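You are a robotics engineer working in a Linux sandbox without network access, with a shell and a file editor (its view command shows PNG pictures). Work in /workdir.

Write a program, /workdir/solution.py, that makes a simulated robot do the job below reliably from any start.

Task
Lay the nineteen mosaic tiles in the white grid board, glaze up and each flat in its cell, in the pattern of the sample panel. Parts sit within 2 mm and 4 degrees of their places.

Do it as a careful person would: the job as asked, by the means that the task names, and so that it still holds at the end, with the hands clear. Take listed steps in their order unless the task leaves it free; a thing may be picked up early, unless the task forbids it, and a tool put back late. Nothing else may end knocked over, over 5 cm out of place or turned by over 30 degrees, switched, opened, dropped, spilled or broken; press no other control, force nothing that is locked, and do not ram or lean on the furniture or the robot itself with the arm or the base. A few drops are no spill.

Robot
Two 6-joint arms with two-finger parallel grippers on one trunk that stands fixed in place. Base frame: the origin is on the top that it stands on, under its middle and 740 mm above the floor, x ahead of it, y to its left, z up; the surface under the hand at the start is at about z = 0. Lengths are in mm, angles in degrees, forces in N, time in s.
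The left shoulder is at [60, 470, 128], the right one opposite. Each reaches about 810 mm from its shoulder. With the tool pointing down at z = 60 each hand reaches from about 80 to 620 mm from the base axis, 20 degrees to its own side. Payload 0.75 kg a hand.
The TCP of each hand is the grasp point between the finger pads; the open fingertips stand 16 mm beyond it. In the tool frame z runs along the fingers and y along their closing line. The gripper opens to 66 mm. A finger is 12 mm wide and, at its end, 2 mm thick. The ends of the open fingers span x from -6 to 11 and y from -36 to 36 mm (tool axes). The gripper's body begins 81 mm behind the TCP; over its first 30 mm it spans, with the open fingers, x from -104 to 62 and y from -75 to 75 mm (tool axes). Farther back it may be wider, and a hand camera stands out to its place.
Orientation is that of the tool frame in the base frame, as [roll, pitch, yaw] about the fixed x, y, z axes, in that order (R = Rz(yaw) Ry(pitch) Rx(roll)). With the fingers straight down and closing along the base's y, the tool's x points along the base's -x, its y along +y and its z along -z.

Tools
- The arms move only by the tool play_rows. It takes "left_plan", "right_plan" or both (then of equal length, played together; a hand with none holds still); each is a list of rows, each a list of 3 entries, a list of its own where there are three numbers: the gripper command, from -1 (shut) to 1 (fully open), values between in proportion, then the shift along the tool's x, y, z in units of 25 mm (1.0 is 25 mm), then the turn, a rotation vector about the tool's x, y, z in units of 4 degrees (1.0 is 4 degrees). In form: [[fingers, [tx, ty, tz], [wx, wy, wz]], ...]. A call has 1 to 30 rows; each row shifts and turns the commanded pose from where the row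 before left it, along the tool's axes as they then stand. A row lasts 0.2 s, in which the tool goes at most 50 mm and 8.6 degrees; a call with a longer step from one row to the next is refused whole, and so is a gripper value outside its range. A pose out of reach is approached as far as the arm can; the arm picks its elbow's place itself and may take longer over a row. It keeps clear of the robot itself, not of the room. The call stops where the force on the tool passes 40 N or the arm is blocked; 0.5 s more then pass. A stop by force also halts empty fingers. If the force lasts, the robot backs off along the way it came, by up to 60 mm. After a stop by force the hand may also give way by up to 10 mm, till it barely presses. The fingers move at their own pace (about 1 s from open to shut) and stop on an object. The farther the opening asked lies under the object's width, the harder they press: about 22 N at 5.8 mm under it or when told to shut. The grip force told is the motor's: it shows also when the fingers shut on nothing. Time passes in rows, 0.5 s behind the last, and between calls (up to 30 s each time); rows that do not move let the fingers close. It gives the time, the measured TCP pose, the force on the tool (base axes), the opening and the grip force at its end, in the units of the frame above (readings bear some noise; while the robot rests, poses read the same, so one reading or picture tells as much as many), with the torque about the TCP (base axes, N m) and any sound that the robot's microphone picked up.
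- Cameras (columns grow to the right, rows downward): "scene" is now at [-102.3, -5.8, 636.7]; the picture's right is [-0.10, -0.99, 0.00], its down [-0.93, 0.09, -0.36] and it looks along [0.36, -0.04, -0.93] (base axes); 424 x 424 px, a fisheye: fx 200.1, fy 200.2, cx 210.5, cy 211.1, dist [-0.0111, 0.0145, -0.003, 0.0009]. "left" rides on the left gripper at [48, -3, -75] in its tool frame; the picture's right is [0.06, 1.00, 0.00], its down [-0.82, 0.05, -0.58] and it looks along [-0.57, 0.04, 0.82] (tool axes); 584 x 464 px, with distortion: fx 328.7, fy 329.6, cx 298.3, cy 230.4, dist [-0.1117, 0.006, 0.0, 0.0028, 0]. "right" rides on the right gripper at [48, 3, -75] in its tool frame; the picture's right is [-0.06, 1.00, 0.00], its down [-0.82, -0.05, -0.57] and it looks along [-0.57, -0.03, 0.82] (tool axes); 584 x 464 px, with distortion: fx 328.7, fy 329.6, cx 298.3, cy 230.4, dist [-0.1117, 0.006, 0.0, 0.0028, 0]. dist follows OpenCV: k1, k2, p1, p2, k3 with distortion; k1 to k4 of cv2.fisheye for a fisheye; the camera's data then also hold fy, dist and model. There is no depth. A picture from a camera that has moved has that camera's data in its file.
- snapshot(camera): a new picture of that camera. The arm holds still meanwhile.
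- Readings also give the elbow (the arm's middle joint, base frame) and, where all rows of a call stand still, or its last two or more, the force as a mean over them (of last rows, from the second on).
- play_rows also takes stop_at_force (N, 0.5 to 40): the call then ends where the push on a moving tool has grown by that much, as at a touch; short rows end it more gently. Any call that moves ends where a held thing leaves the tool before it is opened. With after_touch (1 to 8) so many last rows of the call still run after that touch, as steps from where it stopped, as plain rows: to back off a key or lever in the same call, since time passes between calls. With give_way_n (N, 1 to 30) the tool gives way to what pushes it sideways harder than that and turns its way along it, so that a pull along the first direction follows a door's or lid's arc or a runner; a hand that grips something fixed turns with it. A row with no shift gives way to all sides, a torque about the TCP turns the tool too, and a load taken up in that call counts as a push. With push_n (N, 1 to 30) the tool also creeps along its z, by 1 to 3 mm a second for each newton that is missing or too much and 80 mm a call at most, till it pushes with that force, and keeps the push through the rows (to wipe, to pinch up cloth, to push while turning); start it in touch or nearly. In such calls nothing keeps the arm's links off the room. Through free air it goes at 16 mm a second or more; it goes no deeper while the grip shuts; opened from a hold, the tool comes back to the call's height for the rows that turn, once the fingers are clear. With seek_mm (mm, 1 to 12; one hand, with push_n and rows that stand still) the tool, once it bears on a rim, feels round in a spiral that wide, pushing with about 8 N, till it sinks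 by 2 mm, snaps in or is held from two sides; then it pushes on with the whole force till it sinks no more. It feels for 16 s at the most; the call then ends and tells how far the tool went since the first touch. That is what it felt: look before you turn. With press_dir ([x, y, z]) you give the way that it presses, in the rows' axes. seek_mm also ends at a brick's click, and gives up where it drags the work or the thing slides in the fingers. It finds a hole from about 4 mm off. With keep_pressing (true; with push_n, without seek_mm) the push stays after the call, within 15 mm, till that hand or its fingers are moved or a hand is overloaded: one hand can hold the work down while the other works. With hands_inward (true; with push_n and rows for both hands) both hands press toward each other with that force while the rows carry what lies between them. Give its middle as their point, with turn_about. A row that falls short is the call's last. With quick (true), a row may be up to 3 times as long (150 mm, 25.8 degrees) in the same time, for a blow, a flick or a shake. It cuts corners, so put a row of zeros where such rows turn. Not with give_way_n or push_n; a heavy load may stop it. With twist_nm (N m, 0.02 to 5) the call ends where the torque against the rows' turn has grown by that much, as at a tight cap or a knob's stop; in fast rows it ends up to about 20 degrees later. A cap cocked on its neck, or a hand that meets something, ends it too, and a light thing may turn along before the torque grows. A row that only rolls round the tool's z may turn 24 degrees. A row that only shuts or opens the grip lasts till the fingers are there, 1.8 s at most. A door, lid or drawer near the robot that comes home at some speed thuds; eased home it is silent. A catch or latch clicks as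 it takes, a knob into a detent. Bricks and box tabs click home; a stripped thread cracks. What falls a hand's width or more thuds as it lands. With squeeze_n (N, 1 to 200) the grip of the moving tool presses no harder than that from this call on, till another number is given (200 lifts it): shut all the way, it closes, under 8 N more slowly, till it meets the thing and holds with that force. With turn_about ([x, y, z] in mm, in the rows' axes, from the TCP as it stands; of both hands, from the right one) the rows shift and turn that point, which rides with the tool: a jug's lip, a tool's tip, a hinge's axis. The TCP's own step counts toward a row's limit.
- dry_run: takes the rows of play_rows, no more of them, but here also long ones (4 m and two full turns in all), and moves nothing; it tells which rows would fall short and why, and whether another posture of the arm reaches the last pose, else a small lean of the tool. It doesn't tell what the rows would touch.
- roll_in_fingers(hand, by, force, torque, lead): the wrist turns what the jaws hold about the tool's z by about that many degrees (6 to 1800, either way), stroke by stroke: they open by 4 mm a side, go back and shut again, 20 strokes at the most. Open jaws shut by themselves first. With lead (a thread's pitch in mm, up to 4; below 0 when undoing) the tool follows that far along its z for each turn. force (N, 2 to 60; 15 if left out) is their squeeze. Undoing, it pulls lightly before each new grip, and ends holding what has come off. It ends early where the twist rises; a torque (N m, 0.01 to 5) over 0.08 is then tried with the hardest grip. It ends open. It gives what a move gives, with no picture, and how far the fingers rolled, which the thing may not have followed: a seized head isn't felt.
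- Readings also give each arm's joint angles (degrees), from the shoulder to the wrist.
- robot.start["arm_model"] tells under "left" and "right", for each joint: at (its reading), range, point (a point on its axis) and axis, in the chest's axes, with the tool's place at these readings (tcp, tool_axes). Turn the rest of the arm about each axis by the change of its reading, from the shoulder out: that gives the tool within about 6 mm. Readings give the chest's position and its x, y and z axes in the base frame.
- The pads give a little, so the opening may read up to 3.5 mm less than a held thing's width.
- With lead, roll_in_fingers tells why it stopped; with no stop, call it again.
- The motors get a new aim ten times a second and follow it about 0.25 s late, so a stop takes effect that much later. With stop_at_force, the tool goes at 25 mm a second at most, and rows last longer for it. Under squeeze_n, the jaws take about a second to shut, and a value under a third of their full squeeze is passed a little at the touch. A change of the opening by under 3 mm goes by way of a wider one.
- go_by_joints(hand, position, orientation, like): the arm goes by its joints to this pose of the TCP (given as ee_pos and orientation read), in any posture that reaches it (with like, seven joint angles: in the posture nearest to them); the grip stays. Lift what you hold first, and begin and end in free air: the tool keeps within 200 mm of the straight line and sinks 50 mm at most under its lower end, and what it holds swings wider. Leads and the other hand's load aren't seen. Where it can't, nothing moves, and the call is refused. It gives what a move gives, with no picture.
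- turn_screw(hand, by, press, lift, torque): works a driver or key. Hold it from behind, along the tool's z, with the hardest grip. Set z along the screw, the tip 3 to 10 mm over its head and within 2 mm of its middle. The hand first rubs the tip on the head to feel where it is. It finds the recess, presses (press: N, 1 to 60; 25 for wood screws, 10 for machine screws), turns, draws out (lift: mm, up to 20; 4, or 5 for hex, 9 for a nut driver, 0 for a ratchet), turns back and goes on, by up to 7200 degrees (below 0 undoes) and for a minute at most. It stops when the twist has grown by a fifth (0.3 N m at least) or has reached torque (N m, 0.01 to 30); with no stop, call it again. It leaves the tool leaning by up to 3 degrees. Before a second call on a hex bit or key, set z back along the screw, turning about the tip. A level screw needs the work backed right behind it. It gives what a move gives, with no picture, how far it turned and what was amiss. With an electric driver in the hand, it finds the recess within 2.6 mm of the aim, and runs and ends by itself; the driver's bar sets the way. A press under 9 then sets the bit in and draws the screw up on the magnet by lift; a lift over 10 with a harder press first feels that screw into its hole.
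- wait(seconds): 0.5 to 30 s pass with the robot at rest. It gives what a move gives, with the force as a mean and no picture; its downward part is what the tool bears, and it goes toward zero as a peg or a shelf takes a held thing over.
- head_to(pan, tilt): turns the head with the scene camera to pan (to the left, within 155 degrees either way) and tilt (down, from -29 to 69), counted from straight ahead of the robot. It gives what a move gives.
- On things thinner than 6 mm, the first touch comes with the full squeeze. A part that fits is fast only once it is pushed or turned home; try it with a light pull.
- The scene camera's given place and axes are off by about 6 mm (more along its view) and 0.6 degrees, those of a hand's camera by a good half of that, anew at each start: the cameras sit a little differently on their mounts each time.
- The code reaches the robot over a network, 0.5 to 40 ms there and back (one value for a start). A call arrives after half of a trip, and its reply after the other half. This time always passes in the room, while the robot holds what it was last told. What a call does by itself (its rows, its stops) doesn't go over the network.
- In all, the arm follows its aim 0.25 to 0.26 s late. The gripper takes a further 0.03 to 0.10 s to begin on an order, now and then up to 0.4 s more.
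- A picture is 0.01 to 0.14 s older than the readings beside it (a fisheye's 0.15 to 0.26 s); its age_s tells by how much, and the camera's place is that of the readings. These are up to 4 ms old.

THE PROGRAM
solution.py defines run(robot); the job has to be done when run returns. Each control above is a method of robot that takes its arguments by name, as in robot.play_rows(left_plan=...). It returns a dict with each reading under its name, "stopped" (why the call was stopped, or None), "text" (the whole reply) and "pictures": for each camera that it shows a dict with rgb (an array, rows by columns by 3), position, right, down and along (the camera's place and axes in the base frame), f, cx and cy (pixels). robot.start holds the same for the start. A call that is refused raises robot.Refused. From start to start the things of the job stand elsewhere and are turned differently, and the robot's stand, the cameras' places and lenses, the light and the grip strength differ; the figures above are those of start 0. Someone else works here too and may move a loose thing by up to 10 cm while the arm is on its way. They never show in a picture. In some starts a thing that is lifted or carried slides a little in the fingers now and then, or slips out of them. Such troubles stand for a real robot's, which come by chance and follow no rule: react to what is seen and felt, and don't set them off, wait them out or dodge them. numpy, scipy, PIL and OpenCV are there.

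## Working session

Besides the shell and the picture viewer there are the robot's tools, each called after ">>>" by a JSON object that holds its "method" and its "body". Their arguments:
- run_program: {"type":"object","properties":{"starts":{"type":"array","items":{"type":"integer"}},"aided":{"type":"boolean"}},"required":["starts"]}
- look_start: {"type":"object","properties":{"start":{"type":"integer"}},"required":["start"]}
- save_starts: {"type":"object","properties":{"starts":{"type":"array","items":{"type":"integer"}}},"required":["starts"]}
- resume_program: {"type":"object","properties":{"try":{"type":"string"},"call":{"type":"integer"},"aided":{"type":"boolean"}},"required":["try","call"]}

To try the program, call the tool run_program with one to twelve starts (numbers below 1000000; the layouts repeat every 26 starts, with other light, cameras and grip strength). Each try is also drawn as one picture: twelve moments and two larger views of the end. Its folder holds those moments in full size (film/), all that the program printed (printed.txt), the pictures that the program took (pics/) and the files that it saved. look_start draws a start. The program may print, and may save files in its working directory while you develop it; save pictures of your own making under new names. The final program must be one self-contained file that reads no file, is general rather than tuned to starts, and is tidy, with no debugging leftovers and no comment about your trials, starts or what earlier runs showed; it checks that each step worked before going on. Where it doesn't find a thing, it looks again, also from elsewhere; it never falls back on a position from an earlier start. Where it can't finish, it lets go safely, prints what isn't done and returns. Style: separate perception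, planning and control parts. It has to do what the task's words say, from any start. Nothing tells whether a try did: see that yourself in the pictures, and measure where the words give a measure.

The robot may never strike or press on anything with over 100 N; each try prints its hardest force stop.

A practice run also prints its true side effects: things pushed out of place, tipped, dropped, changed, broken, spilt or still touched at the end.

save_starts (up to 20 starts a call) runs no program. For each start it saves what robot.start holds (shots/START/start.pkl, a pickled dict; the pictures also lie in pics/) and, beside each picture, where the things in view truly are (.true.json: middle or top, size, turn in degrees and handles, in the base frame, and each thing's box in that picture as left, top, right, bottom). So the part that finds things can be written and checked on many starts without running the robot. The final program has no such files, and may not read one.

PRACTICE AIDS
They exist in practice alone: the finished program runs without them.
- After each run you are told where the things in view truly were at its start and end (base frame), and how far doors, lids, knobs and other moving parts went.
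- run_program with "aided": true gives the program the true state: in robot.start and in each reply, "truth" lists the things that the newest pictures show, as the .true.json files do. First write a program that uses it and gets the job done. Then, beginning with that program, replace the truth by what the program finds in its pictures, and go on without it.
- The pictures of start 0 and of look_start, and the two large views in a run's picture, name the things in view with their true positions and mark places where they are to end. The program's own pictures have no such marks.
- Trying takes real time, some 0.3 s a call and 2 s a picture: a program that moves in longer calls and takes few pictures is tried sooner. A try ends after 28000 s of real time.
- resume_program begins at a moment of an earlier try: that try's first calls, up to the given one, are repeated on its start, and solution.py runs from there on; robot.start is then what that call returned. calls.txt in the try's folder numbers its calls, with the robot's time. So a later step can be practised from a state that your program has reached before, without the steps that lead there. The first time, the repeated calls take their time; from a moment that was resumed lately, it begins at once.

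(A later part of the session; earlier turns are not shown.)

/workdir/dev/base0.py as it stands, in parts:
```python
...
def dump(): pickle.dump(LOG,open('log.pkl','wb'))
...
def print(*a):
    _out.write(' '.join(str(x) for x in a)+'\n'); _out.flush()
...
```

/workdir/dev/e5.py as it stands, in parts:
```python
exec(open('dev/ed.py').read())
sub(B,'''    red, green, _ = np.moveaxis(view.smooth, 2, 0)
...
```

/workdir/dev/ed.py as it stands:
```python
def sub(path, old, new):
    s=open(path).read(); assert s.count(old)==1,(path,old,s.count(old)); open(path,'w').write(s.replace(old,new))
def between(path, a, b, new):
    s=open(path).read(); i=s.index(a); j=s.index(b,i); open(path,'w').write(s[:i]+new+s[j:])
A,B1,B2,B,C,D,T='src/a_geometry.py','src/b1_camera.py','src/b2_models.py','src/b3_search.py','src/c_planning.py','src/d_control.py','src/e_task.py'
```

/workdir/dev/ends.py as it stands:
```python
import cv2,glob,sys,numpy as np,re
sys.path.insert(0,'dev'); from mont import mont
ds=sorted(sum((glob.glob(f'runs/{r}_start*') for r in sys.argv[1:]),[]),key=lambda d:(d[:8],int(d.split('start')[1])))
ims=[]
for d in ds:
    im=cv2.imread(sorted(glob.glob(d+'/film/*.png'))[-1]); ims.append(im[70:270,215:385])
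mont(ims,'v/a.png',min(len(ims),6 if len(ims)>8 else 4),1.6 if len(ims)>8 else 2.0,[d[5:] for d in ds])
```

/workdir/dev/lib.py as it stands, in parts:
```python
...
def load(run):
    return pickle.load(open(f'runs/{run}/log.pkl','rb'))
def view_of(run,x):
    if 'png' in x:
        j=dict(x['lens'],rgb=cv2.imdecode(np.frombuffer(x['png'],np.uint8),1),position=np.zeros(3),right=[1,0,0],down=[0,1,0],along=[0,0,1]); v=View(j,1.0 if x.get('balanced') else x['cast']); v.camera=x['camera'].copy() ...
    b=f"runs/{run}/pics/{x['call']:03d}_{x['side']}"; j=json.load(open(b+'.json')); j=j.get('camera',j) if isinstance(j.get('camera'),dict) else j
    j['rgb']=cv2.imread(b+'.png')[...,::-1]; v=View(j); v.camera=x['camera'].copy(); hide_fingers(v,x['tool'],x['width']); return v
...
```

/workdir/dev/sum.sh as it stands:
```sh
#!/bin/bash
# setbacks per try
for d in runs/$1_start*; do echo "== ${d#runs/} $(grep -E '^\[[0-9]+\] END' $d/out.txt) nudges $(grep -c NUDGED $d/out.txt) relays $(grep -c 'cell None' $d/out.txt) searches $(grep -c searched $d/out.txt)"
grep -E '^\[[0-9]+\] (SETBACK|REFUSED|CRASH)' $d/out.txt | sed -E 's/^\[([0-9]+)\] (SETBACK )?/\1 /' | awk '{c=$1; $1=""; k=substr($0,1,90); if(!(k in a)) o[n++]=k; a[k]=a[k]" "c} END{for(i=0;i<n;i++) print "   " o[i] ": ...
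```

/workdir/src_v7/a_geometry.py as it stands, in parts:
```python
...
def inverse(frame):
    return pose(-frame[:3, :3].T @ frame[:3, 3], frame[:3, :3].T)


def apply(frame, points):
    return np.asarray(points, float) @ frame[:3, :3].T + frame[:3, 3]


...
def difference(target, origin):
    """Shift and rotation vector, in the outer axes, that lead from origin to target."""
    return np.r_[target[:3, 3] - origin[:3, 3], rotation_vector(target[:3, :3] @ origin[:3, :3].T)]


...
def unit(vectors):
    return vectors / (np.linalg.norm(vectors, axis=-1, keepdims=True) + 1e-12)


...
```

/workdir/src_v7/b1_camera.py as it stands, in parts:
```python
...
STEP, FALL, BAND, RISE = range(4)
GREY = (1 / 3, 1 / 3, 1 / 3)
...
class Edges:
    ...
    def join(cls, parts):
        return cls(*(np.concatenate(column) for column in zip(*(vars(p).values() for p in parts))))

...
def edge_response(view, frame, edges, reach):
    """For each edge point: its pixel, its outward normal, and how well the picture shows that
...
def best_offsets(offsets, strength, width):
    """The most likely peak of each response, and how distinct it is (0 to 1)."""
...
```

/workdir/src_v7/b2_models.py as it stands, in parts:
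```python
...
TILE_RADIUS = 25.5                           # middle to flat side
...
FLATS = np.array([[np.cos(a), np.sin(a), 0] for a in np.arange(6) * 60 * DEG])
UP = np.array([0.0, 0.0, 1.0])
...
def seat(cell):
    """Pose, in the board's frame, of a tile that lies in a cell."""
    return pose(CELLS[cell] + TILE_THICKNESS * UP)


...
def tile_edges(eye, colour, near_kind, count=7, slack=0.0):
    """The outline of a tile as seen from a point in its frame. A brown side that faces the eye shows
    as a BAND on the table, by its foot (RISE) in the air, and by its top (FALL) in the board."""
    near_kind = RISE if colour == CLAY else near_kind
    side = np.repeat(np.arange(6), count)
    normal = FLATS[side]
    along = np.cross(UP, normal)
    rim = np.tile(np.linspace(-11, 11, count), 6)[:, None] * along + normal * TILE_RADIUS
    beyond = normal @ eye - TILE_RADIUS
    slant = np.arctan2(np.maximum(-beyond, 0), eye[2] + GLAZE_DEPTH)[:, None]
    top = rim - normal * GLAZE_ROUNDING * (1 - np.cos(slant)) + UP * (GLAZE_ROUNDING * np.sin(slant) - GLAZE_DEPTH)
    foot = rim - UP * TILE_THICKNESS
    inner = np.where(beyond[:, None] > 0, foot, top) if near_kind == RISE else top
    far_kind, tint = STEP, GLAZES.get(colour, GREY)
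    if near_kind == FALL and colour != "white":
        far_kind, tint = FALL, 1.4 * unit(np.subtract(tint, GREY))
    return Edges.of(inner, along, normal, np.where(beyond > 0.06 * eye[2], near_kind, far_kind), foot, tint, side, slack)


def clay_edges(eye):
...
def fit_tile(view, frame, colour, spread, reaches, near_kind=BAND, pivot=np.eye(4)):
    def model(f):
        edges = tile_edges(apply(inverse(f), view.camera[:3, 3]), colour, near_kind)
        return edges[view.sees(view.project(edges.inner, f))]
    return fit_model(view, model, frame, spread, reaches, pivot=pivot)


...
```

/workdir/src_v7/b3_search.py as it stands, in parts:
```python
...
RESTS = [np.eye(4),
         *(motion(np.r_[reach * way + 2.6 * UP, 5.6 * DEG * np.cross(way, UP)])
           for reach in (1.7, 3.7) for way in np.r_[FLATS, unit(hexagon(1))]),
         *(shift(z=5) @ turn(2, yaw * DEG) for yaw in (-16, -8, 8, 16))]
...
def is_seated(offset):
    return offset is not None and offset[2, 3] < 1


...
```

```bash
cd /workdir && dev/sum.sh 025; grep -hE "TIPPING|TURNED|tile clay" runs/025_start*/out.txt | cut -c1-150 | head; rm -f v/a.png; python3 dev/ends.py 025
```

```text
== 025_start64 [733] END 19 903 s real 131 s cpu nudges 5 relays 1 searches 1
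    lay: the left arm was stopped: stopped in row 22 (left hand): the held thing left the too: 367
    the left arm was stopped: stopped in row 22 (left hand): the held thing left the tool; th: 367
== 025_start65 [715] END 19 811 s real 92 s cpu nudges 0 relays 0 searches 1
    lay: the left arm was stopped: stopped in row 9 (left hand): the held thing left the tool: 136
    the left arm was stopped: stopped in row 9 (left hand): the held thing left the tool; the: 136
    lay: the tile in the fingers can't be made out: 223
    the tile in the fingers can't be made out: 223
    the fingers don't get down beside a tile: 308 324 343 395
== 025_start66 [618] END 19 746 s real 79 s cpu nudges 0 relays 0 searches 1
== 025_start67 [625] END 19 749 s real 87 s cpu nudges 0 relays 1 searches 1
== 025_start68 [730] END 19 870 s real 115 s cpu nudges 7 relays 0 searches 1
== 025_start69 [641] END 19 758 s real 84 s cpu nudges 1 relays 0 searches 2
    a tile can't be made out from close by: 294
    lay: the left arm was stopped: stopped in row 5 (left hand): the held thing left the tool: 310
    a tile is no longer where it was: 386
== 025_start70 [652] END 19 773 s real 93 s cpu nudges 0 relays 1 searches 2
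    lay: the left arm was stopped: stopped in row 13 (left hand): the held thing left the too: 229
    the left arm was stopped: stopped in row 13 (left hand): the held thing left the tool; th: 229
    a tile is no longer where it was: 365 375 380
    a tile can't be made out from close by: 372
== 025_start71 [623] END 19 777 s real 89 s cpu nudges 0 relays 0 searches 2
    a tile can't be made out from close by: 234
    a tile is no longer where it was: 368
== 025_start72 [722] END 19 812 s real 98 s cpu nudges 0 relays 0 searches 1
    a tile can't be made out from close by: 156
    lay: the tile in the fingers can't be made out: 277 278 279
    the tile in the fingers can't be made out: 279
    the right arm was stopped: stopped in row 1 (right hand): the held thing left the tool; t: 282
    the fingers don't get down beside a tile: 300
== 025_start73 [657] END 19 811 s real 111 s cpu nudges 5 relays 0 searches 1
== 025_start74 [669] END 19 804 s real 94 s cpu nudges 3 relays 0 searches 1
    lay: a tile can't be laid the way it is held: 491 493 494
    a tile can't be laid the way it is held: 494
== 025_start75 [771] END 19 890 s real 118 s cpu nudges 2 relays 1 searches 1
    lay: the left arm was stopped: stopped in row 7 (left hand): the held thing left the tool: 178 283
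    the left arm was stopped: stopped in row 7 (left hand): the held thing left the tool; the: 178 283
    a tile can't be made out from close by: 311
    lay: the left arm was stopped: stopped in row 9 (left hand): the held thing left the tool: 323
    the left arm was stopped: stopped in row 9 (left hand): the held thing left the tool; the: 323
    a tile is no longer where it was: 524
```

View /workdir/v/a.png

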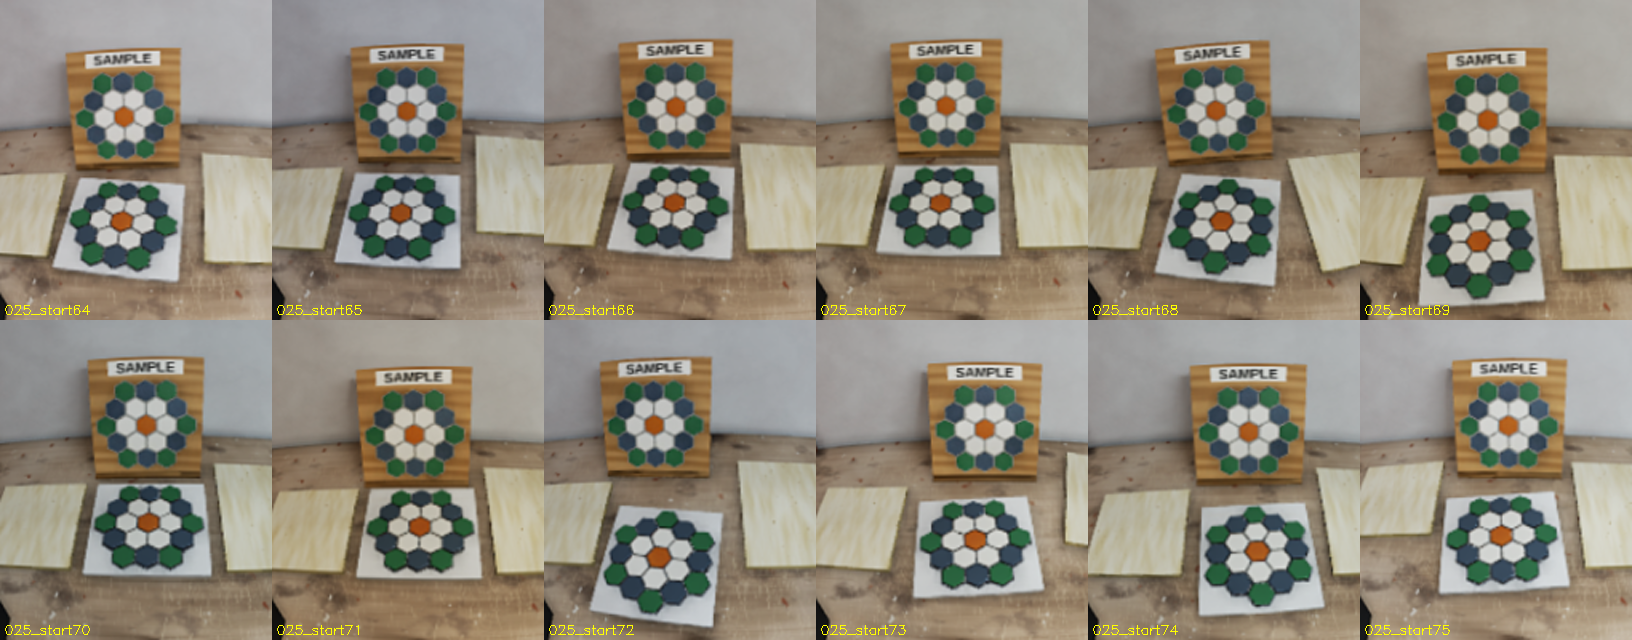

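```bash
cd /workdir && f(){ awk -F'[][]' -v a=$2 -v b=$3 '$2>=a && $2<=b' runs/025_start$1/out.txt | grep -vE "settled|board|opening|standing" | cut -c1-140; echo ------; }; f 65 214 232; f 65 298 345 | grep -v "d [3-5].. $"; f 72 268 302
```

```text
[214]   merit 0.95 0.95
[214] SEATING 16 green [ 0.2  0.  -0. ] [ 0.  -0.1  0.4] 
[214] MOVE 6 left white [283.  333.1  23.1] tilt 0 grip 0 0.0 0 cell 10 cost -0.2
[216]   tile white [281.  334.3  23.7] 0 d 163 
[216]   aim 0.0 0.0 0 0 2
[218]   near [ 1.5  1.8 -0.3] 0.8 [279.9 333.8  24.3]
[219]   down [-0.3  0.1  3.2]
[223] SETBACK lay: the tile in the fingers can't be made out
[223] SETBACK the tile in the fingers can't be made out
[226]   tile white [280.7 335.8  22.7] 0 d 236 
[226]   tile white [204.8 350.5  18.3] 15 d 251 
[226] MOVE 6 left white [280.7 335.8  22.7] tilt 0 grip 0 0.0 0 cell 10 cost -0.2
[228]   tile white [280.5 335.4  24. ] 0 d 162 
[228]   aim 0.0 0.0 0 0 1
[230]   near [ 0.4 -0.9 -0.8] 1.0 [279.6 335.2  24.4]
[231]   down [-0.9  0.4  2.8]
------
[300]   merit 0.73 0.73
[300] SEATING 6 blue [-0.1  0.9 -0. ] [ 0.  -0.1  0.1] 
[300] MOVE 9 right orange [ 633.4 -163.4   19.7] tilt 1 grip 30 0.0 0 cell 9 cost 5.9
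[305]   tile orange [ 627.8 -162.3   24.9] 1 d 161 
[305]   aim 1.5 1.5 0 0 0
[307]   near [0.8 1.2 1. ] 0.3 [ 628.  -162.4   24.4]
[308]   down [3.2 2.4 8.8]
[308] SETBACK the fingers don't get down beside a tile
[309] MOVE 9 right orange [ 628.  -162.4   24.4] tilt 0 grip 30 0.0 0 cell 9 cost 11.5
[311]   tile orange [ 627.9 -162.2   24.2] 1 d 164 
[311]   aim 5.4 5.4 0 0 0
[313]   near [0.2 0.3 0.2] 0.3 [ 628.2 -162.5   24.4]
[317]   down [ 2.5 -0.   4.7]
[324] SETBACK the fingers don't get down beside a tile
[326] MOVE 9 right orange [ 628.2 -162.5   24.4] tilt 0 grip 30 0.0 0 cell 9 cost 14.0
[330]   tile orange [ 628.6 -162.6   24.1] 1 d 163 
[330]   aim 5.6 5.6 0 0 5
[332]   near [1.4 0.3 0.1] 0.5 [ 628.5 -162.8   24.4]
[336]   down [0.2 2.9 4.2]
[343] SETBACK the fingers don't get down beside a tile
[345] MOVE 9 right orange [ 628.5 -162.8   24.4] tilt 0 grip 25 0 9 cell 9 cost 18.0
------
[277]   held fit 0.17 0.47 34
[277] SETBACK lay: the tile in the fingers can't be made out
[278]   held fit 0.14 0.43 29
[278] SETBACK lay: the tile in the fingers can't be made out
[279]   held fit 0.24 0.42 29
[279] SETBACK lay: the tile in the fingers can't be made out
[279] SETBACK the tile in the fingers can't be made out
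[280] TEXT right joints allow a turn about the tool's z of: [70.0, -270.0] | stopped in row 1 (right hand): the held thing left the tool; th
[282] SETBACK the right arm was stopped: stopped in row 1 (right hand): the held thing left the tool; the commanded pose is now the measured
[285]   tile blue [ 459.  -355.5   14.6] 1 d 348 
[285]   tile blue [ 379.4 -286.2   22.1] 1 d 305 
[285]   tile white [ 492.6 -246.4   26.1] 0 d 272 
[285]   tile blue [ 225.9 -130.    17.6] 22 d 330 
[285]   tile blue [ 454.4 -132.6   23.3] 0 d 232 
[285] MOVE 6 left blue [ 225.9 -130.    17.6] tilt 22 grip -10 0.0 0 cell 3 cost 3.5
[290]   tile blue [ 225.2 -131.7   13.4] 25 d 167 
[290]   aim 2.5 1.3 0 0 0
[292]   near [ 3.2  0.4 -0.8] 24.1 [ 224.5 -131.2   15.8]
[293]   down [ 1.7 -0.4  5.3]
[300] SETBACK the fingers don't get down beside a tile
[301] MOVE 6 left blue [ 224.5 -131.2   15.8] tilt 24 grip 10 0.0 0 cell 3 cost 4.1
------
```

```bash
cd /workdir && for s in 64 68 73; do echo == $s; grep -E "MOVE|RELEASE|SEATING|NUDGED|merit|REVIEW" runs/025_start$s/out.txt | grep -B4 -A2 NUDGED | cut -c1-120; done
```

```text
== 64
[638]   merit 0.82 0.82
[638] SEATING 9 orange [ 0.  -0.2  0. ] [ 0.   0.1 -0.1] 
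[642]   merit 0.79 0.41
[642] SEATING 10 white [2.3 0.9 2.6] [ 4.8 -2.8  1.3] 
[642] NUDGED [ 1.4 -4.8 -0. ]
[653]   merit 0.8 0.66
[653] SEATING 10 white [-0.  -0.   2.4] [-0.   5.6  0.4] 
[653] NUDGED [-2.2 -1.3 -0. ]
[664]   merit 0.72 0.68
[664] SEATING 10 white [-0.4  0.5  2.4] [-2.8  4.8  0.2] 
[664] NUDGED [ 2.8  1.5 -0. ]
[676]   merit 0.72 0.72
[676] SEATING 10 white [-0.2 -0.7  0. ] [-0.   0.1 -0.7] 
--
[684]   merit 0.72 0.72
[684] SEATING 12 blue [-0.1 -0.  -0. ] [0.  0.  0.3] 
[688]   merit 0.76 0.69
[688] SEATING 13 white [0.3 0.2 2.5] [ 0.  -5.5 -0. ] 
[688] NUDGED [ 1.5 -2.4 -0. ]
[699]   merit 0.74 0.74
[699] SEATING 13 white [-0.1 -0.   0. ] [-0.  0.  0.] 
[703]   merit 0.71 0.68
[703] SEATING 14 white [0.1 0.8 2.5] [ 4.8 -2.8  0.5] 
[703] NUDGED [ 3.2 -0.7 -0. ]
[715]   merit 0.74 0.74
[715] SEATING 14 white [-0.2  0.   0. ] [-0.   0.  -0.3] 
== 68
[593]   merit 0.8 0.8
[593] SEATING 3 blue [-0.3  0.2 -0. ] [ 0.  -0.   0.2] 
[597]   merit 0.72 0.69
[597] SEATING 4 white [ 1.4 -0.3  2.5] [ 2.9 -4.8 -0.7] 
[597] NUDGED [ 3.7 -1.2 -0. ]
[607]   merit 0.74 0.69
[607] SEATING 4 white [0.6 0.4 2.5] [ 5.6  0.1 -1.1] 
[607] NUDGED [ 2.8  1.6 -0. ]
[618]   merit 0.69 0.69
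[618] SEATING 4 white [-0.1  0.5  0. ] [ 0.  0. -0.] 
--
[630]   merit 0.91 0.91
[630] SEATING 7 green [-0.2 -0.1 -0. ] [ 0.1 -0.1 -0.2] 
[634]   merit 0.7 0.66
[634] SEATING 8 white [1.3 0.8 2.6] [ 0.  -5.6 -0.5] 
[634] NUDGED [ 3.6  1.8 -0. ]
[644]   merit 0.8 0.8
[644] SEATING 8 white [-0.2  0.2  0. ] [ 0.   0.1 -1.1] 
[648]   merit 0.81 0.81
[648] SEATING 9 orange [0.3 0.2 0. ] [ 0.   0.1 -0.6] 
[652]   merit 0.73 0.71
[652] SEATING 10 white [ 0.6 -1.   2.6] [-4.8 -2.8  0.1] 
[652] NUDGED [ 1.6 -3.3 -0. ]
[664]   merit 0.7 0.7
[664] SEATING 10 white [-0.5  0.   0. ] [0. 0. 0.] 
--
[672]   merit 0.79 0.79
[672] SEATING 12 blue [ 0.1  0.8 -0. ] [ 0.1 -0.   0.8] 
[676]   merit 0.79 0.78
[676] SEATING 13 white [-0.1 -0.8  2.5] [-5.5 -0.  -0.1] 
[676] NUDGED [-0.8 -3.2 -0. ]
[686]   merit 0.76 0.76
[686] SEATING 13 white [0.2 0.1 2.4] [0.  5.6 0.3] 
[686] NUDGED [ 2.6  0.6 -0. ]
[697]   merit 0.76 0.76
[697] SEATING 13 white [-0.2  0.4  0. ] [0.  0.1 0.1] 
[701]   merit 0.71 0.69
[701] SEATING 14 white [ 0.7 -0.7  2.5] [-4.9 -2.7  0.8] 
[701] NUDGED [ 2.2 -2.7 -0. ]
[712]   merit 0.74 0.74
[712] SEATING 14 white [0. 0. 0.] [ 0.   0.  -0.1] 
== 73
[549]   merit 0.87 0.87
[549] SEATING 7 green [-0.6  0.1 -0. ] [ 0.1 -0.   0.5] 
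[553]   merit 0.68 0.67
[553] SEATING 8 white [0.5 0.5 2.5] [-0.  -5.6 -0.1] 
[553] NUDGED [ 2.5 -2.  -0. ]
[564]   merit 0.66 0.65
[564] SEATING 8 white [-0.4 -0.3  2.5] [-2.8  4.8 -0.1] 
[564] NUDGED [-1.9  2.3 -0. ]
[575]   merit 0.69 0.69
[575] SEATING 8 white [ 0.2 -0.4  0. ] [ 0.  -0.   0.2] 
[579]   merit 0.76 0.76
[579] SEATING 9 orange [ 0.1 -0.   0. ] [ 0. -0.  0.] 
[583]   merit 0.67 0.6
[583] SEATING 10 white [-0.6 -0.7  2.5] [0.1 5.6 1. ] 
[583] NUDGED [-2.8  2.  -0. ]
[595]   merit 0.74 0.55
[595] SEATING 10 white [-0.4  0.1  5. ] [-0.   0.   3.7] 
[595] NUDGED [ 0.3  2.9 -0. ]
[606]   merit 0.66 0.57
[606] SEATING 10 white [ 0.  -0.4  5. ] [ 0.   0.  -4.9] 
[606] NUDGED [-2.9 -0.2 -0. ]
[619]   merit 0.66 0.66
[619] SEATING 10 white [0.2 0.  0. ] [-0.   0.  -0.3] 
```

```bash
cd /workdir && cat dev/show.py; grep -E "SEATING 10|SEATING 13|REVIEW" runs/025_start64/out.txt runs/025_start73/out.txt | cut -c1-130; rm -f v/a.png; python3 dev/show.py 0.9 3 025_start64:640 025_start64:642 025_start73:581 025_start73:583 025_start73:593 025_start73:595
```

```text
exec(open('dev/lib.py').read())
# show.py scale cols run:call ...
sc=float(sys.argv[1]); cols=int(sys.argv[2]); ims=[]; labs=[]; C={}
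for a in sys.argv[3:]:
    if ':' in a: run,a=a.split(':')
    if run not in C: C[run]=load(run)
    x=min(C[run]['looks'],key=lambda x:abs(x['call']-int(a))); ims.append(draw(view_of(run,x),[],1,mask=False)); labs.append(f"{run[4:]}:{x['call']}")
mont(ims,'v/a.png',cols,sc,labs)
runs/025_start64/out.txt:[247] SEATING 10 white [0.1 0.5 0. ] [-0.  0. -0.] 
runs/025_start64/out.txt:[268] SEATING 13 white [0.4 0.2 0. ] [ 0.   0.  -0.1] 
runs/025_start64/out.txt:[595] REVIEW
runs/025_start64/out.txt:[642] SEATING 10 white [2.3 0.9 2.6] [ 4.8 -2.8  1.3] 
runs/025_start64/out.txt:[653] SEATING 10 white [-0.  -0.   2.4] [-0.   5.6  0.4] 
runs/025_start64/out.txt:[664] SEATING 10 white [-0.4  0.5  2.4] [-2.8  4.8  0.2] 
runs/025_start64/out.txt:[676] SEATING 10 white [-0.2 -0.7  0. ] [-0.   0.1 -0.7] 
runs/025_start64/out.txt:[688] SEATING 13 white [0.3 0.2 2.5] [ 0.  -5.5 -0. ] 
runs/025_start64/out.txt:[699] SEATING 13 white [-0.1 -0.   0. ] [-0.  0.  0.] 
runs/025_start73/out.txt:[217] SEATING 13 white [-0.4  0.7  0. ] [-0.  0. -0.] 
runs/025_start73/out.txt:[238] SEATING 10 white [0.1 0.5 0. ] [-0.   0.   0.4] 
runs/025_start73/out.txt:[517] REVIEW
runs/025_start73/out.txt:[583] SEATING 10 white [-0.6 -0.7  2.5] [0.1 5.6 1. ] 
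runs/025_start73/out.txt:[595] SEATING 10 white [-0.4  0.1  5. ] [-0.   0.   3.7] 
runs/025_start73/out.txt:[606] SEATING 10 white [ 0.  -0.4  5. ] [ 0.   0.  -4.9] 
runs/025_start73/out.txt:[619] SEATING 10 white [0.2 0.  0. ] [-0.   0.  -0.3] 
runs/025_start73/out.txt:[634] SEATING 13 white [0.3 0.2 0. ] [0.1 0.  0.1] 
```

View /workdir/v/a.png

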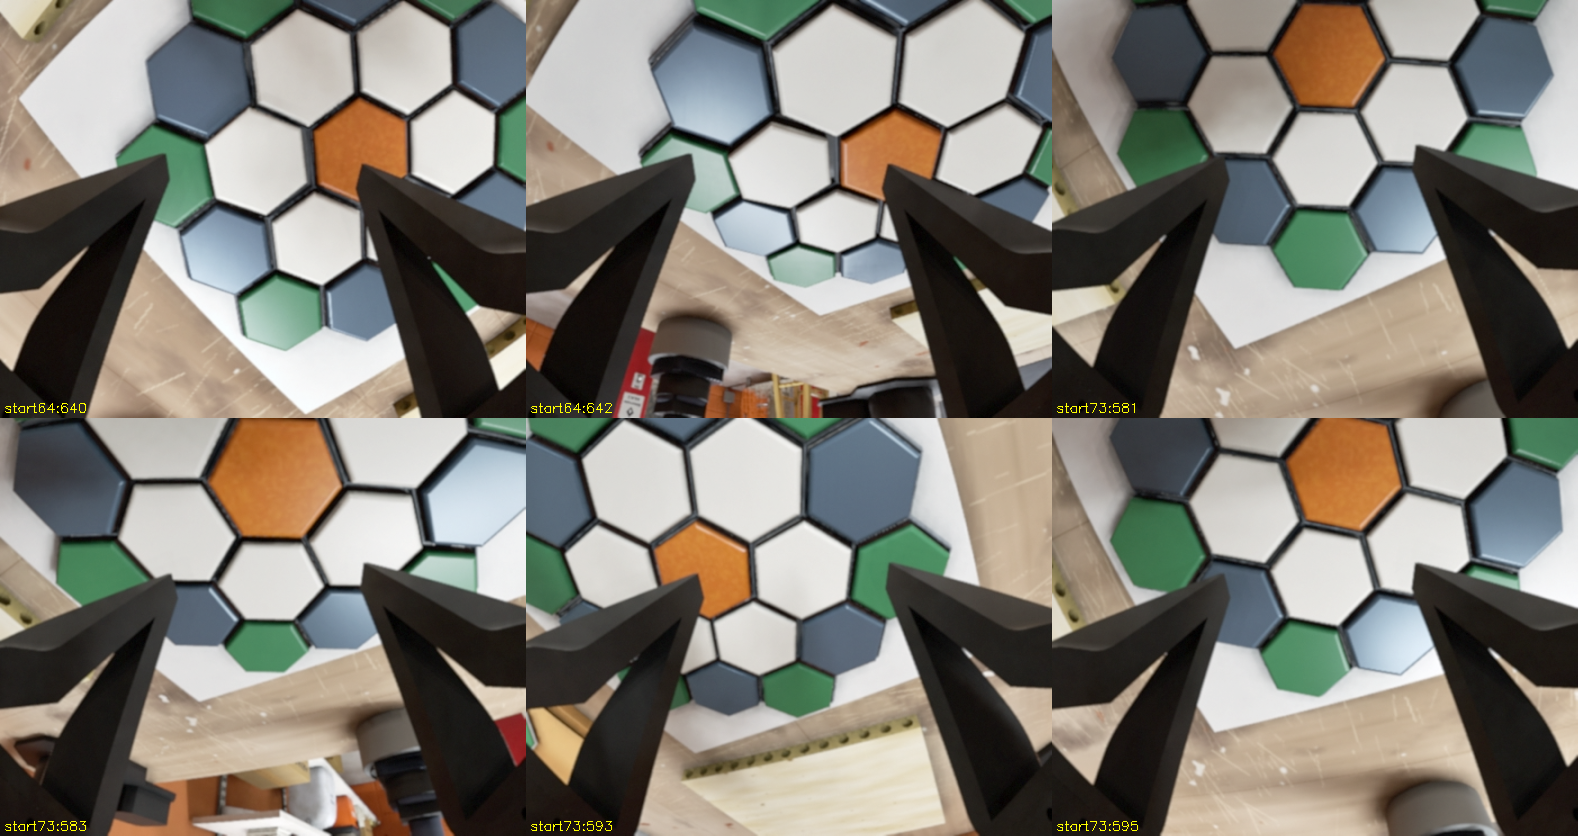

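```bash
cd /workdir && cat dev/lib.py; ls runs | sed 's/_start.*//' | uniq -c | tr '\n' ' '; grep -l "seat.pkl" dev/*.py; grep -c "SEATING.*true" runs/0{17,18,19,21,23,24}_start*/out.txt | awk -F: '{split($1,a,"_"); s[a[1]]+=$2} END{for(k in s) print k,s[k]}'
```

```text
import pickle,sys,glob,os,time
sys.path.insert(0,'dev'); from mont import mont
def trace(*a): pass
for f in sorted(glob.glob('src/[abc]*.py')): exec(compile(open(f).read(),f,'exec'))
np.set_printoptions(suppress=True,linewidth=200,precision=2)
def toolof(r,h): return pose(r[h+'_ee_pos'],Rotation.from_euler('xyz',r[h+'_orientation'],degrees=True).as_matrix())
def draw(view,fits,scale=1,gamma=.75,crop=None,mask=True):
    im=(255*(view.rgb[...,::-1]/255)**gamma).astype(np.uint8)
    im=cv2.resize(im,None,fx=scale,fy=scale,interpolation=cv2.INTER_CUBIC)
    if mask:
        cs,_=cv2.findContours(cv2.resize(view.hidden,None,fx=scale,fy=scale,interpolation=0),cv2.RETR_LIST,cv2.CHAIN_APPROX_NONE); cv2.drawContours(im,cs,-1,(255,0,255),1)
    for f in fits:
        if f is None or not len(f.edges): continue
        for p,s in zip(view.project(f.edges.inner,f.frame),f.support):
            cv2.circle(im,tuple(np.round(((p+.5)*scale-.5)*16).astype(int).tolist()),20,(0,int(255*s),int(255*(1-s))) ,-1,cv2.LINE_AA,4)
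    if crop is not None: im=im[int(crop[1]*scale):int(crop[3]*scale),int(crop[0]*scale):int(crop[2]*scale)]
    return im
import json
def load(run):
    return pickle.load(open(f'runs/{run}/log.pkl','rb'))
def view_of(run,x):
    if 'png' in x:
        j=dict(x['lens'],rgb=cv2.imdecode(np.frombuffer(x['png'],np.uint8),1),position=np.zeros(3),right=[1,0,0],down=[0,1,0],along=[0,0,1]); v=View(j,1.0 if x.get('balanced') else x['cast']); v.camera=x['camera'].copy(); hide_fingers(v,x['tool'],x['width']); return v
    b=f"runs/{run}/pics/{x['call']:03d}_{x['side']}"; j=json.load(open(b+'.json')); j=j.get('camera',j) if isinstance(j.get('camera'),dict) else j
    j['rgb']=cv2.imread(b+'.png')[...,::-1]; v=View(j); v.camera=x['camera'].copy(); hide_fingers(v,x['tool'],x['width']); return v
def look(L,call): return [x for x in L['looks'] if x['call']==call][0]
      1 002       1 004       3 005       1 006       4 007       2 008       1 009       1 010       4 011       3 012      12 013       1 014       1 015      12 016      12 017       6 018       6 019      12 020       1 021       4 022       6 023       8 024      12 025 dev/t27.py
dev/t28.py
dev/t29.py
dev/t30.py
runs/024 311
runs/017 414
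runs/018 261
runs/019 189
runs/021 38
runs/023 230
```

```bash
cd /workdir && cat > dev/t90.py <<'EOF'
exec(open('dev/lib.py').read())
D=[]
for run in sorted(os.path.basename(d) for r in ('016','017','018','019','021','023','024','025') for d in glob.glob(f'runs/{r}_start*')):
    try: L=load(run)['looks']
    except Exception as e: print(run,e); continue
    for a,b in zip(L,L[1:]):
        if 'seating' not in b or 'png' not in b: continue
        cell,colour,off,board=b['seating']; p=(board@seat(cell))[:3,3]; lab=None
        if b['truth']:
            T=[x for x in b['truth'] if x['name']=='mosaic tile' and np.linalg.norm(np.array(x['centre'][:2])-p[:2])<12]
            if T: lab=(T[0]['centre'][2],T[0]['tilt'])
        keep=lambda x:{k:x[k] for k in ('png','lens','camera','tool','width','balanced','cast')}
        D.append(dict(run=run,call=b['call'],cell=cell,colour=colour,off=off,views=[keep(a),keep(b)],boards=[b['board'],board],laid=b['laid'],lab=lab))
pickle.dump(D,open('dev/seat2.pkl','wb'))
from collections import Counter
def cls(d):
    t=None if d['lab'] is None else ('seated' if d['lab'][0]<=21 and d['lab'][1]<=1 else 'UNSEATED')
    return (d['colour']=='white',len(d['laid'])==19,t,'none' if d['off'] is None else 'ok' if is_seated(d['off']) else 'nudge')
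for k,v in sorted(Counter(map(cls,D)).items(),key=str): print(k,v)
EOF
python3 dev/t90.py; ls -la dev/seat2.pkl; free -g | head -2
```

```text
016_start13 Ran out of input
016_start15 Ran out of input
016_start16 Ran out of input
016_start17 Ran out of input
016_start18 Ran out of input
016_start19 Ran out of input
016_start2 Ran out of input
016_start21 Ran out of input
016_start22 Ran out of input
016_start23 Ran out of input
016_start4 Ran out of input
016_start9 Ran out of input
(False, False, 'UNSEATED', 'none') 3
(False, False, 'UNSEATED', 'nudge') 18
(False, False, 'UNSEATED', 'ok') 5
(False, False, 'seated', 'none') 26
(False, False, 'seated', 'nudge') 2
(False, False, 'seated', 'ok') 347
(False, False, None, 'none') 2
(False, False, None, 'nudge') 14
(False, False, None, 'ok') 315
(False, True, 'UNSEATED', 'nudge') 2
(False, True, 'UNSEATED', 'ok') 1
(False, True, 'seated', 'nudge') 1
(False, True, 'seated', 'ok') 274
(False, True, None, 'nudge') 2
(False, True, None, 'ok') 285
(True, False, 'UNSEATED', 'none') 1
(True, False, 'UNSEATED', 'nudge') 9
(True, False, 'UNSEATED', 'ok') 2
(True, False, 'seated', 'nudge') 3
(True, False, 'seated', 'ok') 262
(True, False, None, 'nudge') 1
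(True, False, None, 'ok') 72
(True, True, 'seated', 'nudge') 28
(True, True, 'seated', 'ok') 152
(True, True, None, 'nudge') 22
(True, True, None, 'ok') 73
-rw-r--r-- 1 agent agent 1421824728 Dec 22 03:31 dev/seat2.pkl
               total        used        free      shared  buff/cache   available
Mem:               3           0           1           0           2           3
```

```bash
cd /workdir && cat > dev/t91.py <<'EOF'
exec(open('dev/lib.py').read())
D=pickle.load(open('dev/seat2.pkl','rb')); rng=np.random.default_rng(0); K=[]
for d in D:
    t=None if d['lab'] is None else ('seated' if d['lab'][0]<=21 and d['lab'][1]<=1 else 'UNSEATED'); d['t']=t
    r='none' if d['off'] is None else 'ok' if is_seated(d['off']) else 'nudge'; d['r']=r
    if t=='UNSEATED' or r=='nudge' or (d['colour']=='white' and rng.random()<(0.4 if len(d['laid'])==19 else 0.15)) or rng.random()<0.05: K.append(d)
    if t=='UNSEATED' or (r=='nudge' and t is None and len(d['laid'])<19): print(d['run'],d['call'],d['cell'],d['colour'],len(d['laid']),d['lab'],r)
print(len(K)); pickle.dump(K,open('dev/seat3.pkl','wb'))
EOF
python3 dev/t91.py; rm dev/seat2.pkl; df -h /workdir | tail -1
```

```text
017_start27 486 3 blue 17 None nudge
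017_start47 374 5 white 13 (24.0, 6) none
017_start47 378 5 white 13 (24.0, 6) ok
017_start48 78 11 green 1 (24.0, 6) nudge
017_start48 607 11 green 19 (24.0, 6) ok
017_start51 284 12 blue 9 (24.0, 5) nudge
018_start16 77 16 green 1 None nudge
018_start16 328 18 green 8 (24.0, 6) nudge
018_start16 332 18 green 8 (24.0, 6) nudge
018_start16 436 4 white 11 (24.0, 6) ok
018_start16 440 4 white 11 (24.0, 6) nudge
018_start16 481 0 green 12 (24.0, 6) none
018_start16 485 0 green 12 (24.0, 6) nudge
018_start16 584 5 white 15 (24.0, 5) nudge
018_start16 588 5 white 15 (24.0, 5) nudge
018_start16 686 6 blue 18 (24.0, 6) nudge
018_start16 690 6 blue 18 (24.0, 6) ok
018_start17 306 18 green 8 (24.0, 6) ok
018_start17 310 18 green 8 (24.0, 6) nudge
018_start17 451 0 green 12 None nudge
018_start17 455 0 green 12 None nudge
018_start17 683 7 green 19 (24.0, 6) nudge
018_start17 687 7 green 19 (24.0, 6) nudge
018_start24 169 17 blue 3 (24.0, 6) nudge
018_start24 173 17 blue 3 (24.0, 6) nudge
018_start24 267 16 green 6 (24.0, 5) ok
018_start24 271 16 green 6 (24.0, 5) ok
018_start24 388 6 blue 9 None nudge
018_start24 436 9 orange 10 (24.0, 5) nudge
018_start24 440 9 orange 10 (24.0, 5) nudge
018_start24 695 1 blue 17 (24.0, 6) none
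018_start24 699 1 blue 17 (24.0, 6) nudge
018_start47 334 12 blue 9 (24.0, 5) nudge
018_start47 339 12 blue 9 (24.0, 5) nudge
018_start47 642 1 blue 18 (24.0, 6) nudge
018_start47 646 1 blue 18 (24.0, 6) nudge
018_start48 86 11 green 1 (24.0, 6) nudge
018_start48 90 11 green 1 (24.0, 6) ok
018_start48 214 10 white 5 (24.0, 6) nudge
018_start48 218 10 white 5 (24.0, 6) nudge
018_start48 503 13 white 14 (24.0, 5) nudge
018_start48 507 13 white 14 (24.0, 5) nudge
018_start48 624 16 green 17 None nudge
018_start6 98 18 green 1 None nudge
018_start6 173 17 blue 3 None nudge
018_start6 177 17 blue 3 None nudge
018_start6 242 14 white 5 (24.0, 6) nudge
018_start6 246 14 white 5 (24.0, 6) nudge
018_start6 456 12 blue 11 None nudge
018_start6 461 12 blue 11 None nudge
018_start6 626 7 green 16 None nudge
018_start6 630 7 green 16 None nudge
018_start6 676 1 blue 17 (24.0, 6) none
018_start6 680 1 blue 17 (24.0, 6) nudge
024_start12 432 6 blue 10 None nudge
025_start75 545 4 white 15 None nudge
355
/dev/vda        252G   17G   65G  21% /
```

```bash
cd /workdir && cat > dev/t92.py <<'EOF'
exec(open('dev/lib.py').read())
K=[d for d in pickle.load(open('dev/seat3.pkl','rb')) if not d['run'].startswith('017')]
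from collections import defaultdict
R=defaultdict(list)
for d in K:
    if d['t']=='UNSEATED' or (d['t'] is None and len(d['laid'])<19): continue
    for i,(x,b) in enumerate(zip(d['views'],d['boards'])):
        v=view_of(d['run'],x); f=fit_tile(v,b@seat(d['cell']),d['colour'],[1,1,.1,.004,.004,.05],(4,3),FALL)
        e=f.edges; at,n,offs,st=edge_response(v,f.frame,e,3); o,c=best_offsets(offs,st,2.1)
        eye=apply(inverse(f.frame),v.camera[:3,3]); sc=v.focal[0]/np.linalg.norm(eye)
        for s in range(6):
            m=(e.label==s)&(c>.5)
            if m.sum()>3:
                sl=np.degrees(np.arctan2(FLATS[s]@eye-TILE_RADIUS,eye[2]))
                R[(d['colour']=='white',len(d['laid'])==19,d['r'],int(np.digitize(sl,[-25,-12,3,15])))].append(np.median(o[m]))
for k in sorted(R):
    if len(R[k])>15: print(k,len(R[k]),np.round(np.mean(R[k]),2),np.round(np.std(R[k]),2))
EOF
python3 dev/t92.py
```

```text
(False, False, 'ok', 0) 17 -0.03 0.45
(False, False, 'ok', 1) 18 -0.36 0.33
(False, False, 'ok', 2) 42 -0.39 0.28
(False, True, 'ok', 0) 77 0.2 0.68
(False, True, 'ok', 1) 99 -0.19 0.57
(False, True, 'ok', 2) 154 -0.34 0.48
(False, True, 'ok', 3) 30 -0.09 0.24
(False, True, 'ok', 4) 60 0.24 0.47
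(True, False, 'ok', 0) 64 0.42 0.78
(True, False, 'ok', 1) 66 0.11 0.29
(True, False, 'ok', 2) 176 0.23 0.31
(True, False, 'ok', 3) 24 0.13 0.27
(True, False, 'ok', 4) 57 0.09 0.45
(True, True, 'nudge', 0) 98 1.66 0.74
(True, True, 'nudge', 1) 120 1.01 0.62
(True, True, 'nudge', 2) 192 0.68 0.59
(True, True, 'nudge', 3) 37 0.21 0.25
(True, True, 'nudge', 4) 74 0.32 0.68
(True, True, 'ok', 0) 199 1.16 0.56
(True, True, 'ok', 1) 231 0.38 0.4
(True, True, 'ok', 2) 389 0.39 0.39
(True, True, 'ok', 3) 66 0.33 0.4
(True, True, 'ok', 4) 141 0.43 0.58
```

```bash
cd /workdir && cat > dev/t93.py <<'EOF'
exec(open('dev/lib.py').read())
K=[d for d in pickle.load(open('dev/seat3.pkl','rb')) if not d['run'].startswith('017') and d['colour']=='white']
_te=tile_edges; P=[0,0]
def tile_edges(eye,colour,near_kind,count=7,slack=0.0):
    e=_te(eye,colour,near_kind,count,slack)
    if colour=='white' and near_kind==FALL:
        s=np.arctan2(np.maximum(TILE_RADIUS-e.outward@eye,0),eye[2])[:,None]
        e.inner=e.inner+P[0]*e.outward+P[1]*np.sin(s)*UP
    return e
def merits(sights,cell,colour):
    out=[]
    for rest in RESTS:
        places=[b@seat(cell)@rest for _,b in sights]
        fits=[fit_tile(v,p,colour,[1,1,.1,.004,.004,.05],(4,3),FALL) for (v,_),p in zip(sights,places)]
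        slips=np.array([difference(inverse(p)@f.frame,np.eye(4)) for p,f in zip(places,fits)])
        out.append(np.mean([f.score*(len(f.edges)>28) for f in fits])-.02*np.sum(slips[:,:2]**2))
    return out[0],max(out[1:])
V=eval(sys.argv[1]); R={v:[] for v in V}; G=[]
for d in K:
    g='uns' if d['t']=='UNSEATED' or (d['run'],d['call']) in(('025_start64',642),('025_start75',545)) else 'full' if len(d['laid'])==19 else 'open'
    G.append(g); S=[(view_of(d['run'],x),b) for x,b in zip(d['views'],d['boards'])]
    for v in V: P[:]=v; R[v].append(merits(S,d['cell'],'white'))
G=np.array(G)
for v in V:
    r=np.array(R[v]); m=r[:,0]-r[:,1]
    print(v,' | '.join(f"{g} n={np.sum(G==g)} seat {r[G==g,0].mean():.2f} pct {np.percentile(m[G==g],[0,5,25,50]).round(2)} <.05:{np.mean(m[G==g]<.05):.2f}" for g in('full','open')),'uns',np.sort(m[G=='uns']).round(2))
EOF
(python3 dev/t93.py "[(0,0),(0.15,0.6),(0.15,1.2)]" & python3 dev/t93.py "[(0.3,0),(0.3,0.6),(0,1.2)]" ; wait)
```

```text
(0, 0) full n=130 seat 0.78 pct [-0.18 -0.1   0.01  0.09] <.05:0.38 | open n=54 seat 0.86 pct [-0.09 -0.    0.15  0.18] <.05:0.09 uns [-0.4  -0.37 -0.34 -0.32 -0.3  -0.27 -0.2  -0.11 -0.09 -0.08 -0.05  0.04]
(0.15, 0.6) full n=130 seat 0.89 pct [-0.06  0.05  0.14  0.19] <.05:0.05 | open n=54 seat 0.90 pct [0.06 0.08 0.16 0.2 ] <.05:0.00 uns [-0.46 -0.45 -0.43 -0.34 -0.33 -0.32 -0.22 -0.08 -0.08 -0.06 -0.02  0.04]
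(0.15, 1.2) full n=130 seat 0.92 pct [-0.02  0.08  0.15  0.2 ] <.05:0.03 | open n=54 seat 0.89 pct [0.06 0.08 0.14 0.18] <.05:0.00 uns [-0.49 -0.46 -0.45 -0.35 -0.33 -0.31 -0.2  -0.1  -0.09 -0.08 -0.04  0.03]
(0.3, 0) full n=130 seat 0.90 pct [-0.02  0.1   0.18  0.22] <.05:0.02 | open n=54 seat 0.88 pct [0.08 0.09 0.15 0.18] <.05:0.00 uns [-0.46 -0.46 -0.43 -0.35 -0.29 -0.29 -0.2  -0.03 -0.02  0.02  0.04  0.05]
(0.3, 0.6) full n=130 seat 0.92 pct [0.01 0.12 0.18 0.23] <.05:0.01 | open n=54 seat 0.87 pct [0.05 0.09 0.13 0.17] <.05:0.02 uns [-0.46 -0.45 -0.45 -0.35 -0.28 -0.28 -0.19 -0.04 -0.03 -0.01  0.02  0.04]
(0, 1.2) full n=130 seat 0.86 pct [-0.1   0.    0.08  0.15] <.05:0.18 | open n=54 seat 0.89 pct [0.   0.05 0.13 0.18] <.05:0.06 uns [-0.45 -0.42 -0.41 -0.35 -0.33 -0.31 -0.21 -0.14 -0.14 -0.12 -0.07  0.01]
```

```bash
cd /workdir && python3 - <<'EOF'
exec(open('dev/ed.py').read())
sub(B2,'''        far_kind, tint = FALL, 1.4 * unit(np.subtract(tint, GREY))
''','''        far_kind, tint = FALL, 1.4 * unit(np.subtract(tint, GREY))
    elif near_kind == FALL:                  # white outshines the dark joint around it a little
        inner = inner + 0.15 * normal + 0.8 * np.sin(slant) * UP
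''')
EOF
awk -F'[][]' '$2>=300 && $2<=420' runs/025_start65/out.txt | grep -vE "board|standing" | cut -c1-140; rm -f v/a.png; python3 dev/show.py 0.8 3 025_start65:305 025_start65:307 025_start65:313 025_start65:330 025_start65:332 025_start65:349
```

```text
[300]   merit 0.73 0.73
[300] SEATING 6 blue [-0.1  0.9 -0. ] [ 0.  -0.1  0.1] 
[300] MOVE 9 right orange [ 633.4 -163.4   19.7] tilt 1 grip 30 0.0 0 cell 9 cost 5.9
[305]   tile orange [ 627.8 -162.3   24.9] 1 d 161 
[305]   aim 1.5 1.5 0 0 0
[307]   near [0.8 1.2 1. ] 0.3 [ 628.  -162.4   24.4]
[308]   down [3.2 2.4 8.8]
[308] SETBACK the fingers don't get down beside a tile
[309] MOVE 9 right orange [ 628.  -162.4   24.4] tilt 0 grip 30 0.0 0 cell 9 cost 11.5
[311]   tile orange [ 627.9 -162.2   24.2] 1 d 164 
[311]   aim 5.4 5.4 0 0 0
[313]   near [0.2 0.3 0.2] 0.3 [ 628.2 -162.5   24.4]
[314]   opening 59.0 59.1
[316]   settled 2 0.9 [0.7 0.5 1.4 0.7 0.4 0.6]
[317]   down [ 2.5 -0.   4.7]
[324]   settled 7 2.02 [-0.7  0.3 -2.4 -0.3  1.1  0.6]
[324] SETBACK the fingers don't get down beside a tile
[326]   opening 66.0 66.0
[326] MOVE 9 right orange [ 628.2 -162.5   24.4] tilt 0 grip 30 0.0 0 cell 9 cost 14.0
[330]   tile orange [ 628.6 -162.6   24.1] 1 d 163 
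[330]   aim 5.6 5.6 0 0 5
[332]   near [1.4 0.3 0.1] 0.5 [ 628.5 -162.8   24.4]
[333]   opening 59.0 59.0
[335]   settled 2 0.47 [ 0.2  0.4 -0.5 -0.5  0.2 -0.4]
[336]   down [0.2 2.9 4.2]
[343]   settled 7 1.92 [ 0.5  0.1 -2.3 -1.6 -1.4 -0.8]
[343] SETBACK the fingers don't get down beside a tile
[345]   opening 66.0 66.1
[345] MOVE 9 right orange [ 628.5 -162.8   24.4] tilt 0 grip 25 0 9 cell 9 cost 18.0
[347]   tile orange [ 628.4 -162.6   24.1] 1 d 164 
[347]   aim 8.5 8.5 0 0 5
[349]   near [1.5 1.1 2.7] 0.3 [ 628.6 -162.8   24.8]
[350]   opening 59.0 58.9
[352]   settled 2 0.66 [-0.1  0.1 -1.  -0.6  0.9 -0.3]
[353]   down [ 1.1 -0.4  3.8]
[355]   settled 2 0.72 [ 0.4 -1.  -0.9 -0.9 -0.5 -0.6]
[356]   opening 0 52.7
[358]   held fit 0.24 0.95 34
[358]   held tips [-0.1  0.2 -5.4] pitch 25.2 roll -1.3 yaw 8.8 w 52.7
[360]   held fit 0.95 0.95 34
[360]   held tips [-0.1  0.2 -5.4] pitch 25.2 roll -1.3 yaw 8.8 w 52.7
[360]   lay 0 [-1.8 -1.3 31.3 -0.4 -0.4  0. ]
[367]   settled 6 1.33 [-0.8 -0.6  1.8 -0.6 -0.4 -0. ]
[368]   held fit 0.46 0.46 34
[368]   held tips [-0.1  0.2 -5.4] pitch 25.2 roll -1.3 yaw 8.8 w 52.7
[368]   lay 1 [ 0.8  1.2 -1.6  0.5  0.6  0.1]
[369]   settled 1 0.66 [-0.4  0.3 -0.6 -0.  -0.9 -0.1]
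[370]   held fit 0.61 0.61 34
[370]   held tips [-0.1  0.2 -5.4] pitch 25.2 roll -1.3 yaw 8.8 w 52.7
[370]   lay 2 [ 0.1 -0.4  0.5  0.   0.9  0.1]
[370] RELEASE [ 0.1 -0.4  0.5  0.   0.9  0.1]
[371]   opening 55.5 55.6
[380]   merit 0.95 0.95
[380] SEATING 9 orange [-0.3  0.1 -0. ] [ 0.  -0.   0.7] 
[380] MOVE 10 right blue [ 412.4 -272.4   21.2] tilt 0 grip -30 0.0 0 cell 12 cost 7.4
[385]   tile blue [ 410.1 -275.    21.6] 2 d 169 
[385]   aim 1.8 1.4 0 0 0
[387]   near [-1.5 -3.9 -2.5] 1.8 [ 411.1 -272.7   22.5]
[388]   down [-1.6 -1.5  2.7]
[395]   settled 7 1.97 [ 0.  -0.  -2.4 -0.4  0.2 -0.8]
[395] SETBACK the fingers don't get down beside a tile
[396] MOVE 10 right blue [ 194.5 -295.7   10. ] tilt 1 grip -30 0.0 0 cell 12 cost 8.2
[400]   tile blue [ 193.9 -292.3    9.1] 1 d 169 
[400]   aim 2.3 2.3 0 0 3
[402]   near [ 0.   0.8 -1.1] 0.4 [ 193.4 -293.6    9.6]
[403]   down [ 0.2 -1.3  2.4]
[404]   settled 1 0.45 [-0.4  0.7 -0.4 -0.1 -0.2  0.1]
[405]   opening 0 50.2
[407]   held fit 0.94 0.94 30
[407]   held tips [-0.1 -0.4 -7. ] pitch -31.8 roll 0.1 yaw 0.1 w 50.2
[409]   held fit 0.56 0.56 30
[409]   held tips [-0.1 -0.4 -7. ] pitch -31.8 roll 0.1 yaw 0.1 w 50.2
[409]   lay 0 [-1.1  1.3 33.6 -0.5  0.2  0.4]
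[415]   settled 5 0.91 [-0.3 -0.6 -0.4  0.8  0.8  0.1]
[416]   held fit 0.7 0.7 30
[416]   held tips [-0.1 -0.4 -7. ] pitch -31.8 roll 0.1 yaw 0.1 w 50.2
[416]   lay 1 [-0.   0.1  0.8 -0.9 -1.  -0.5]
[416] RELEASE [-0.   0.1  0.8 -0.9 -1.  -0.5]
[417]   opening 55.5 55.0
```

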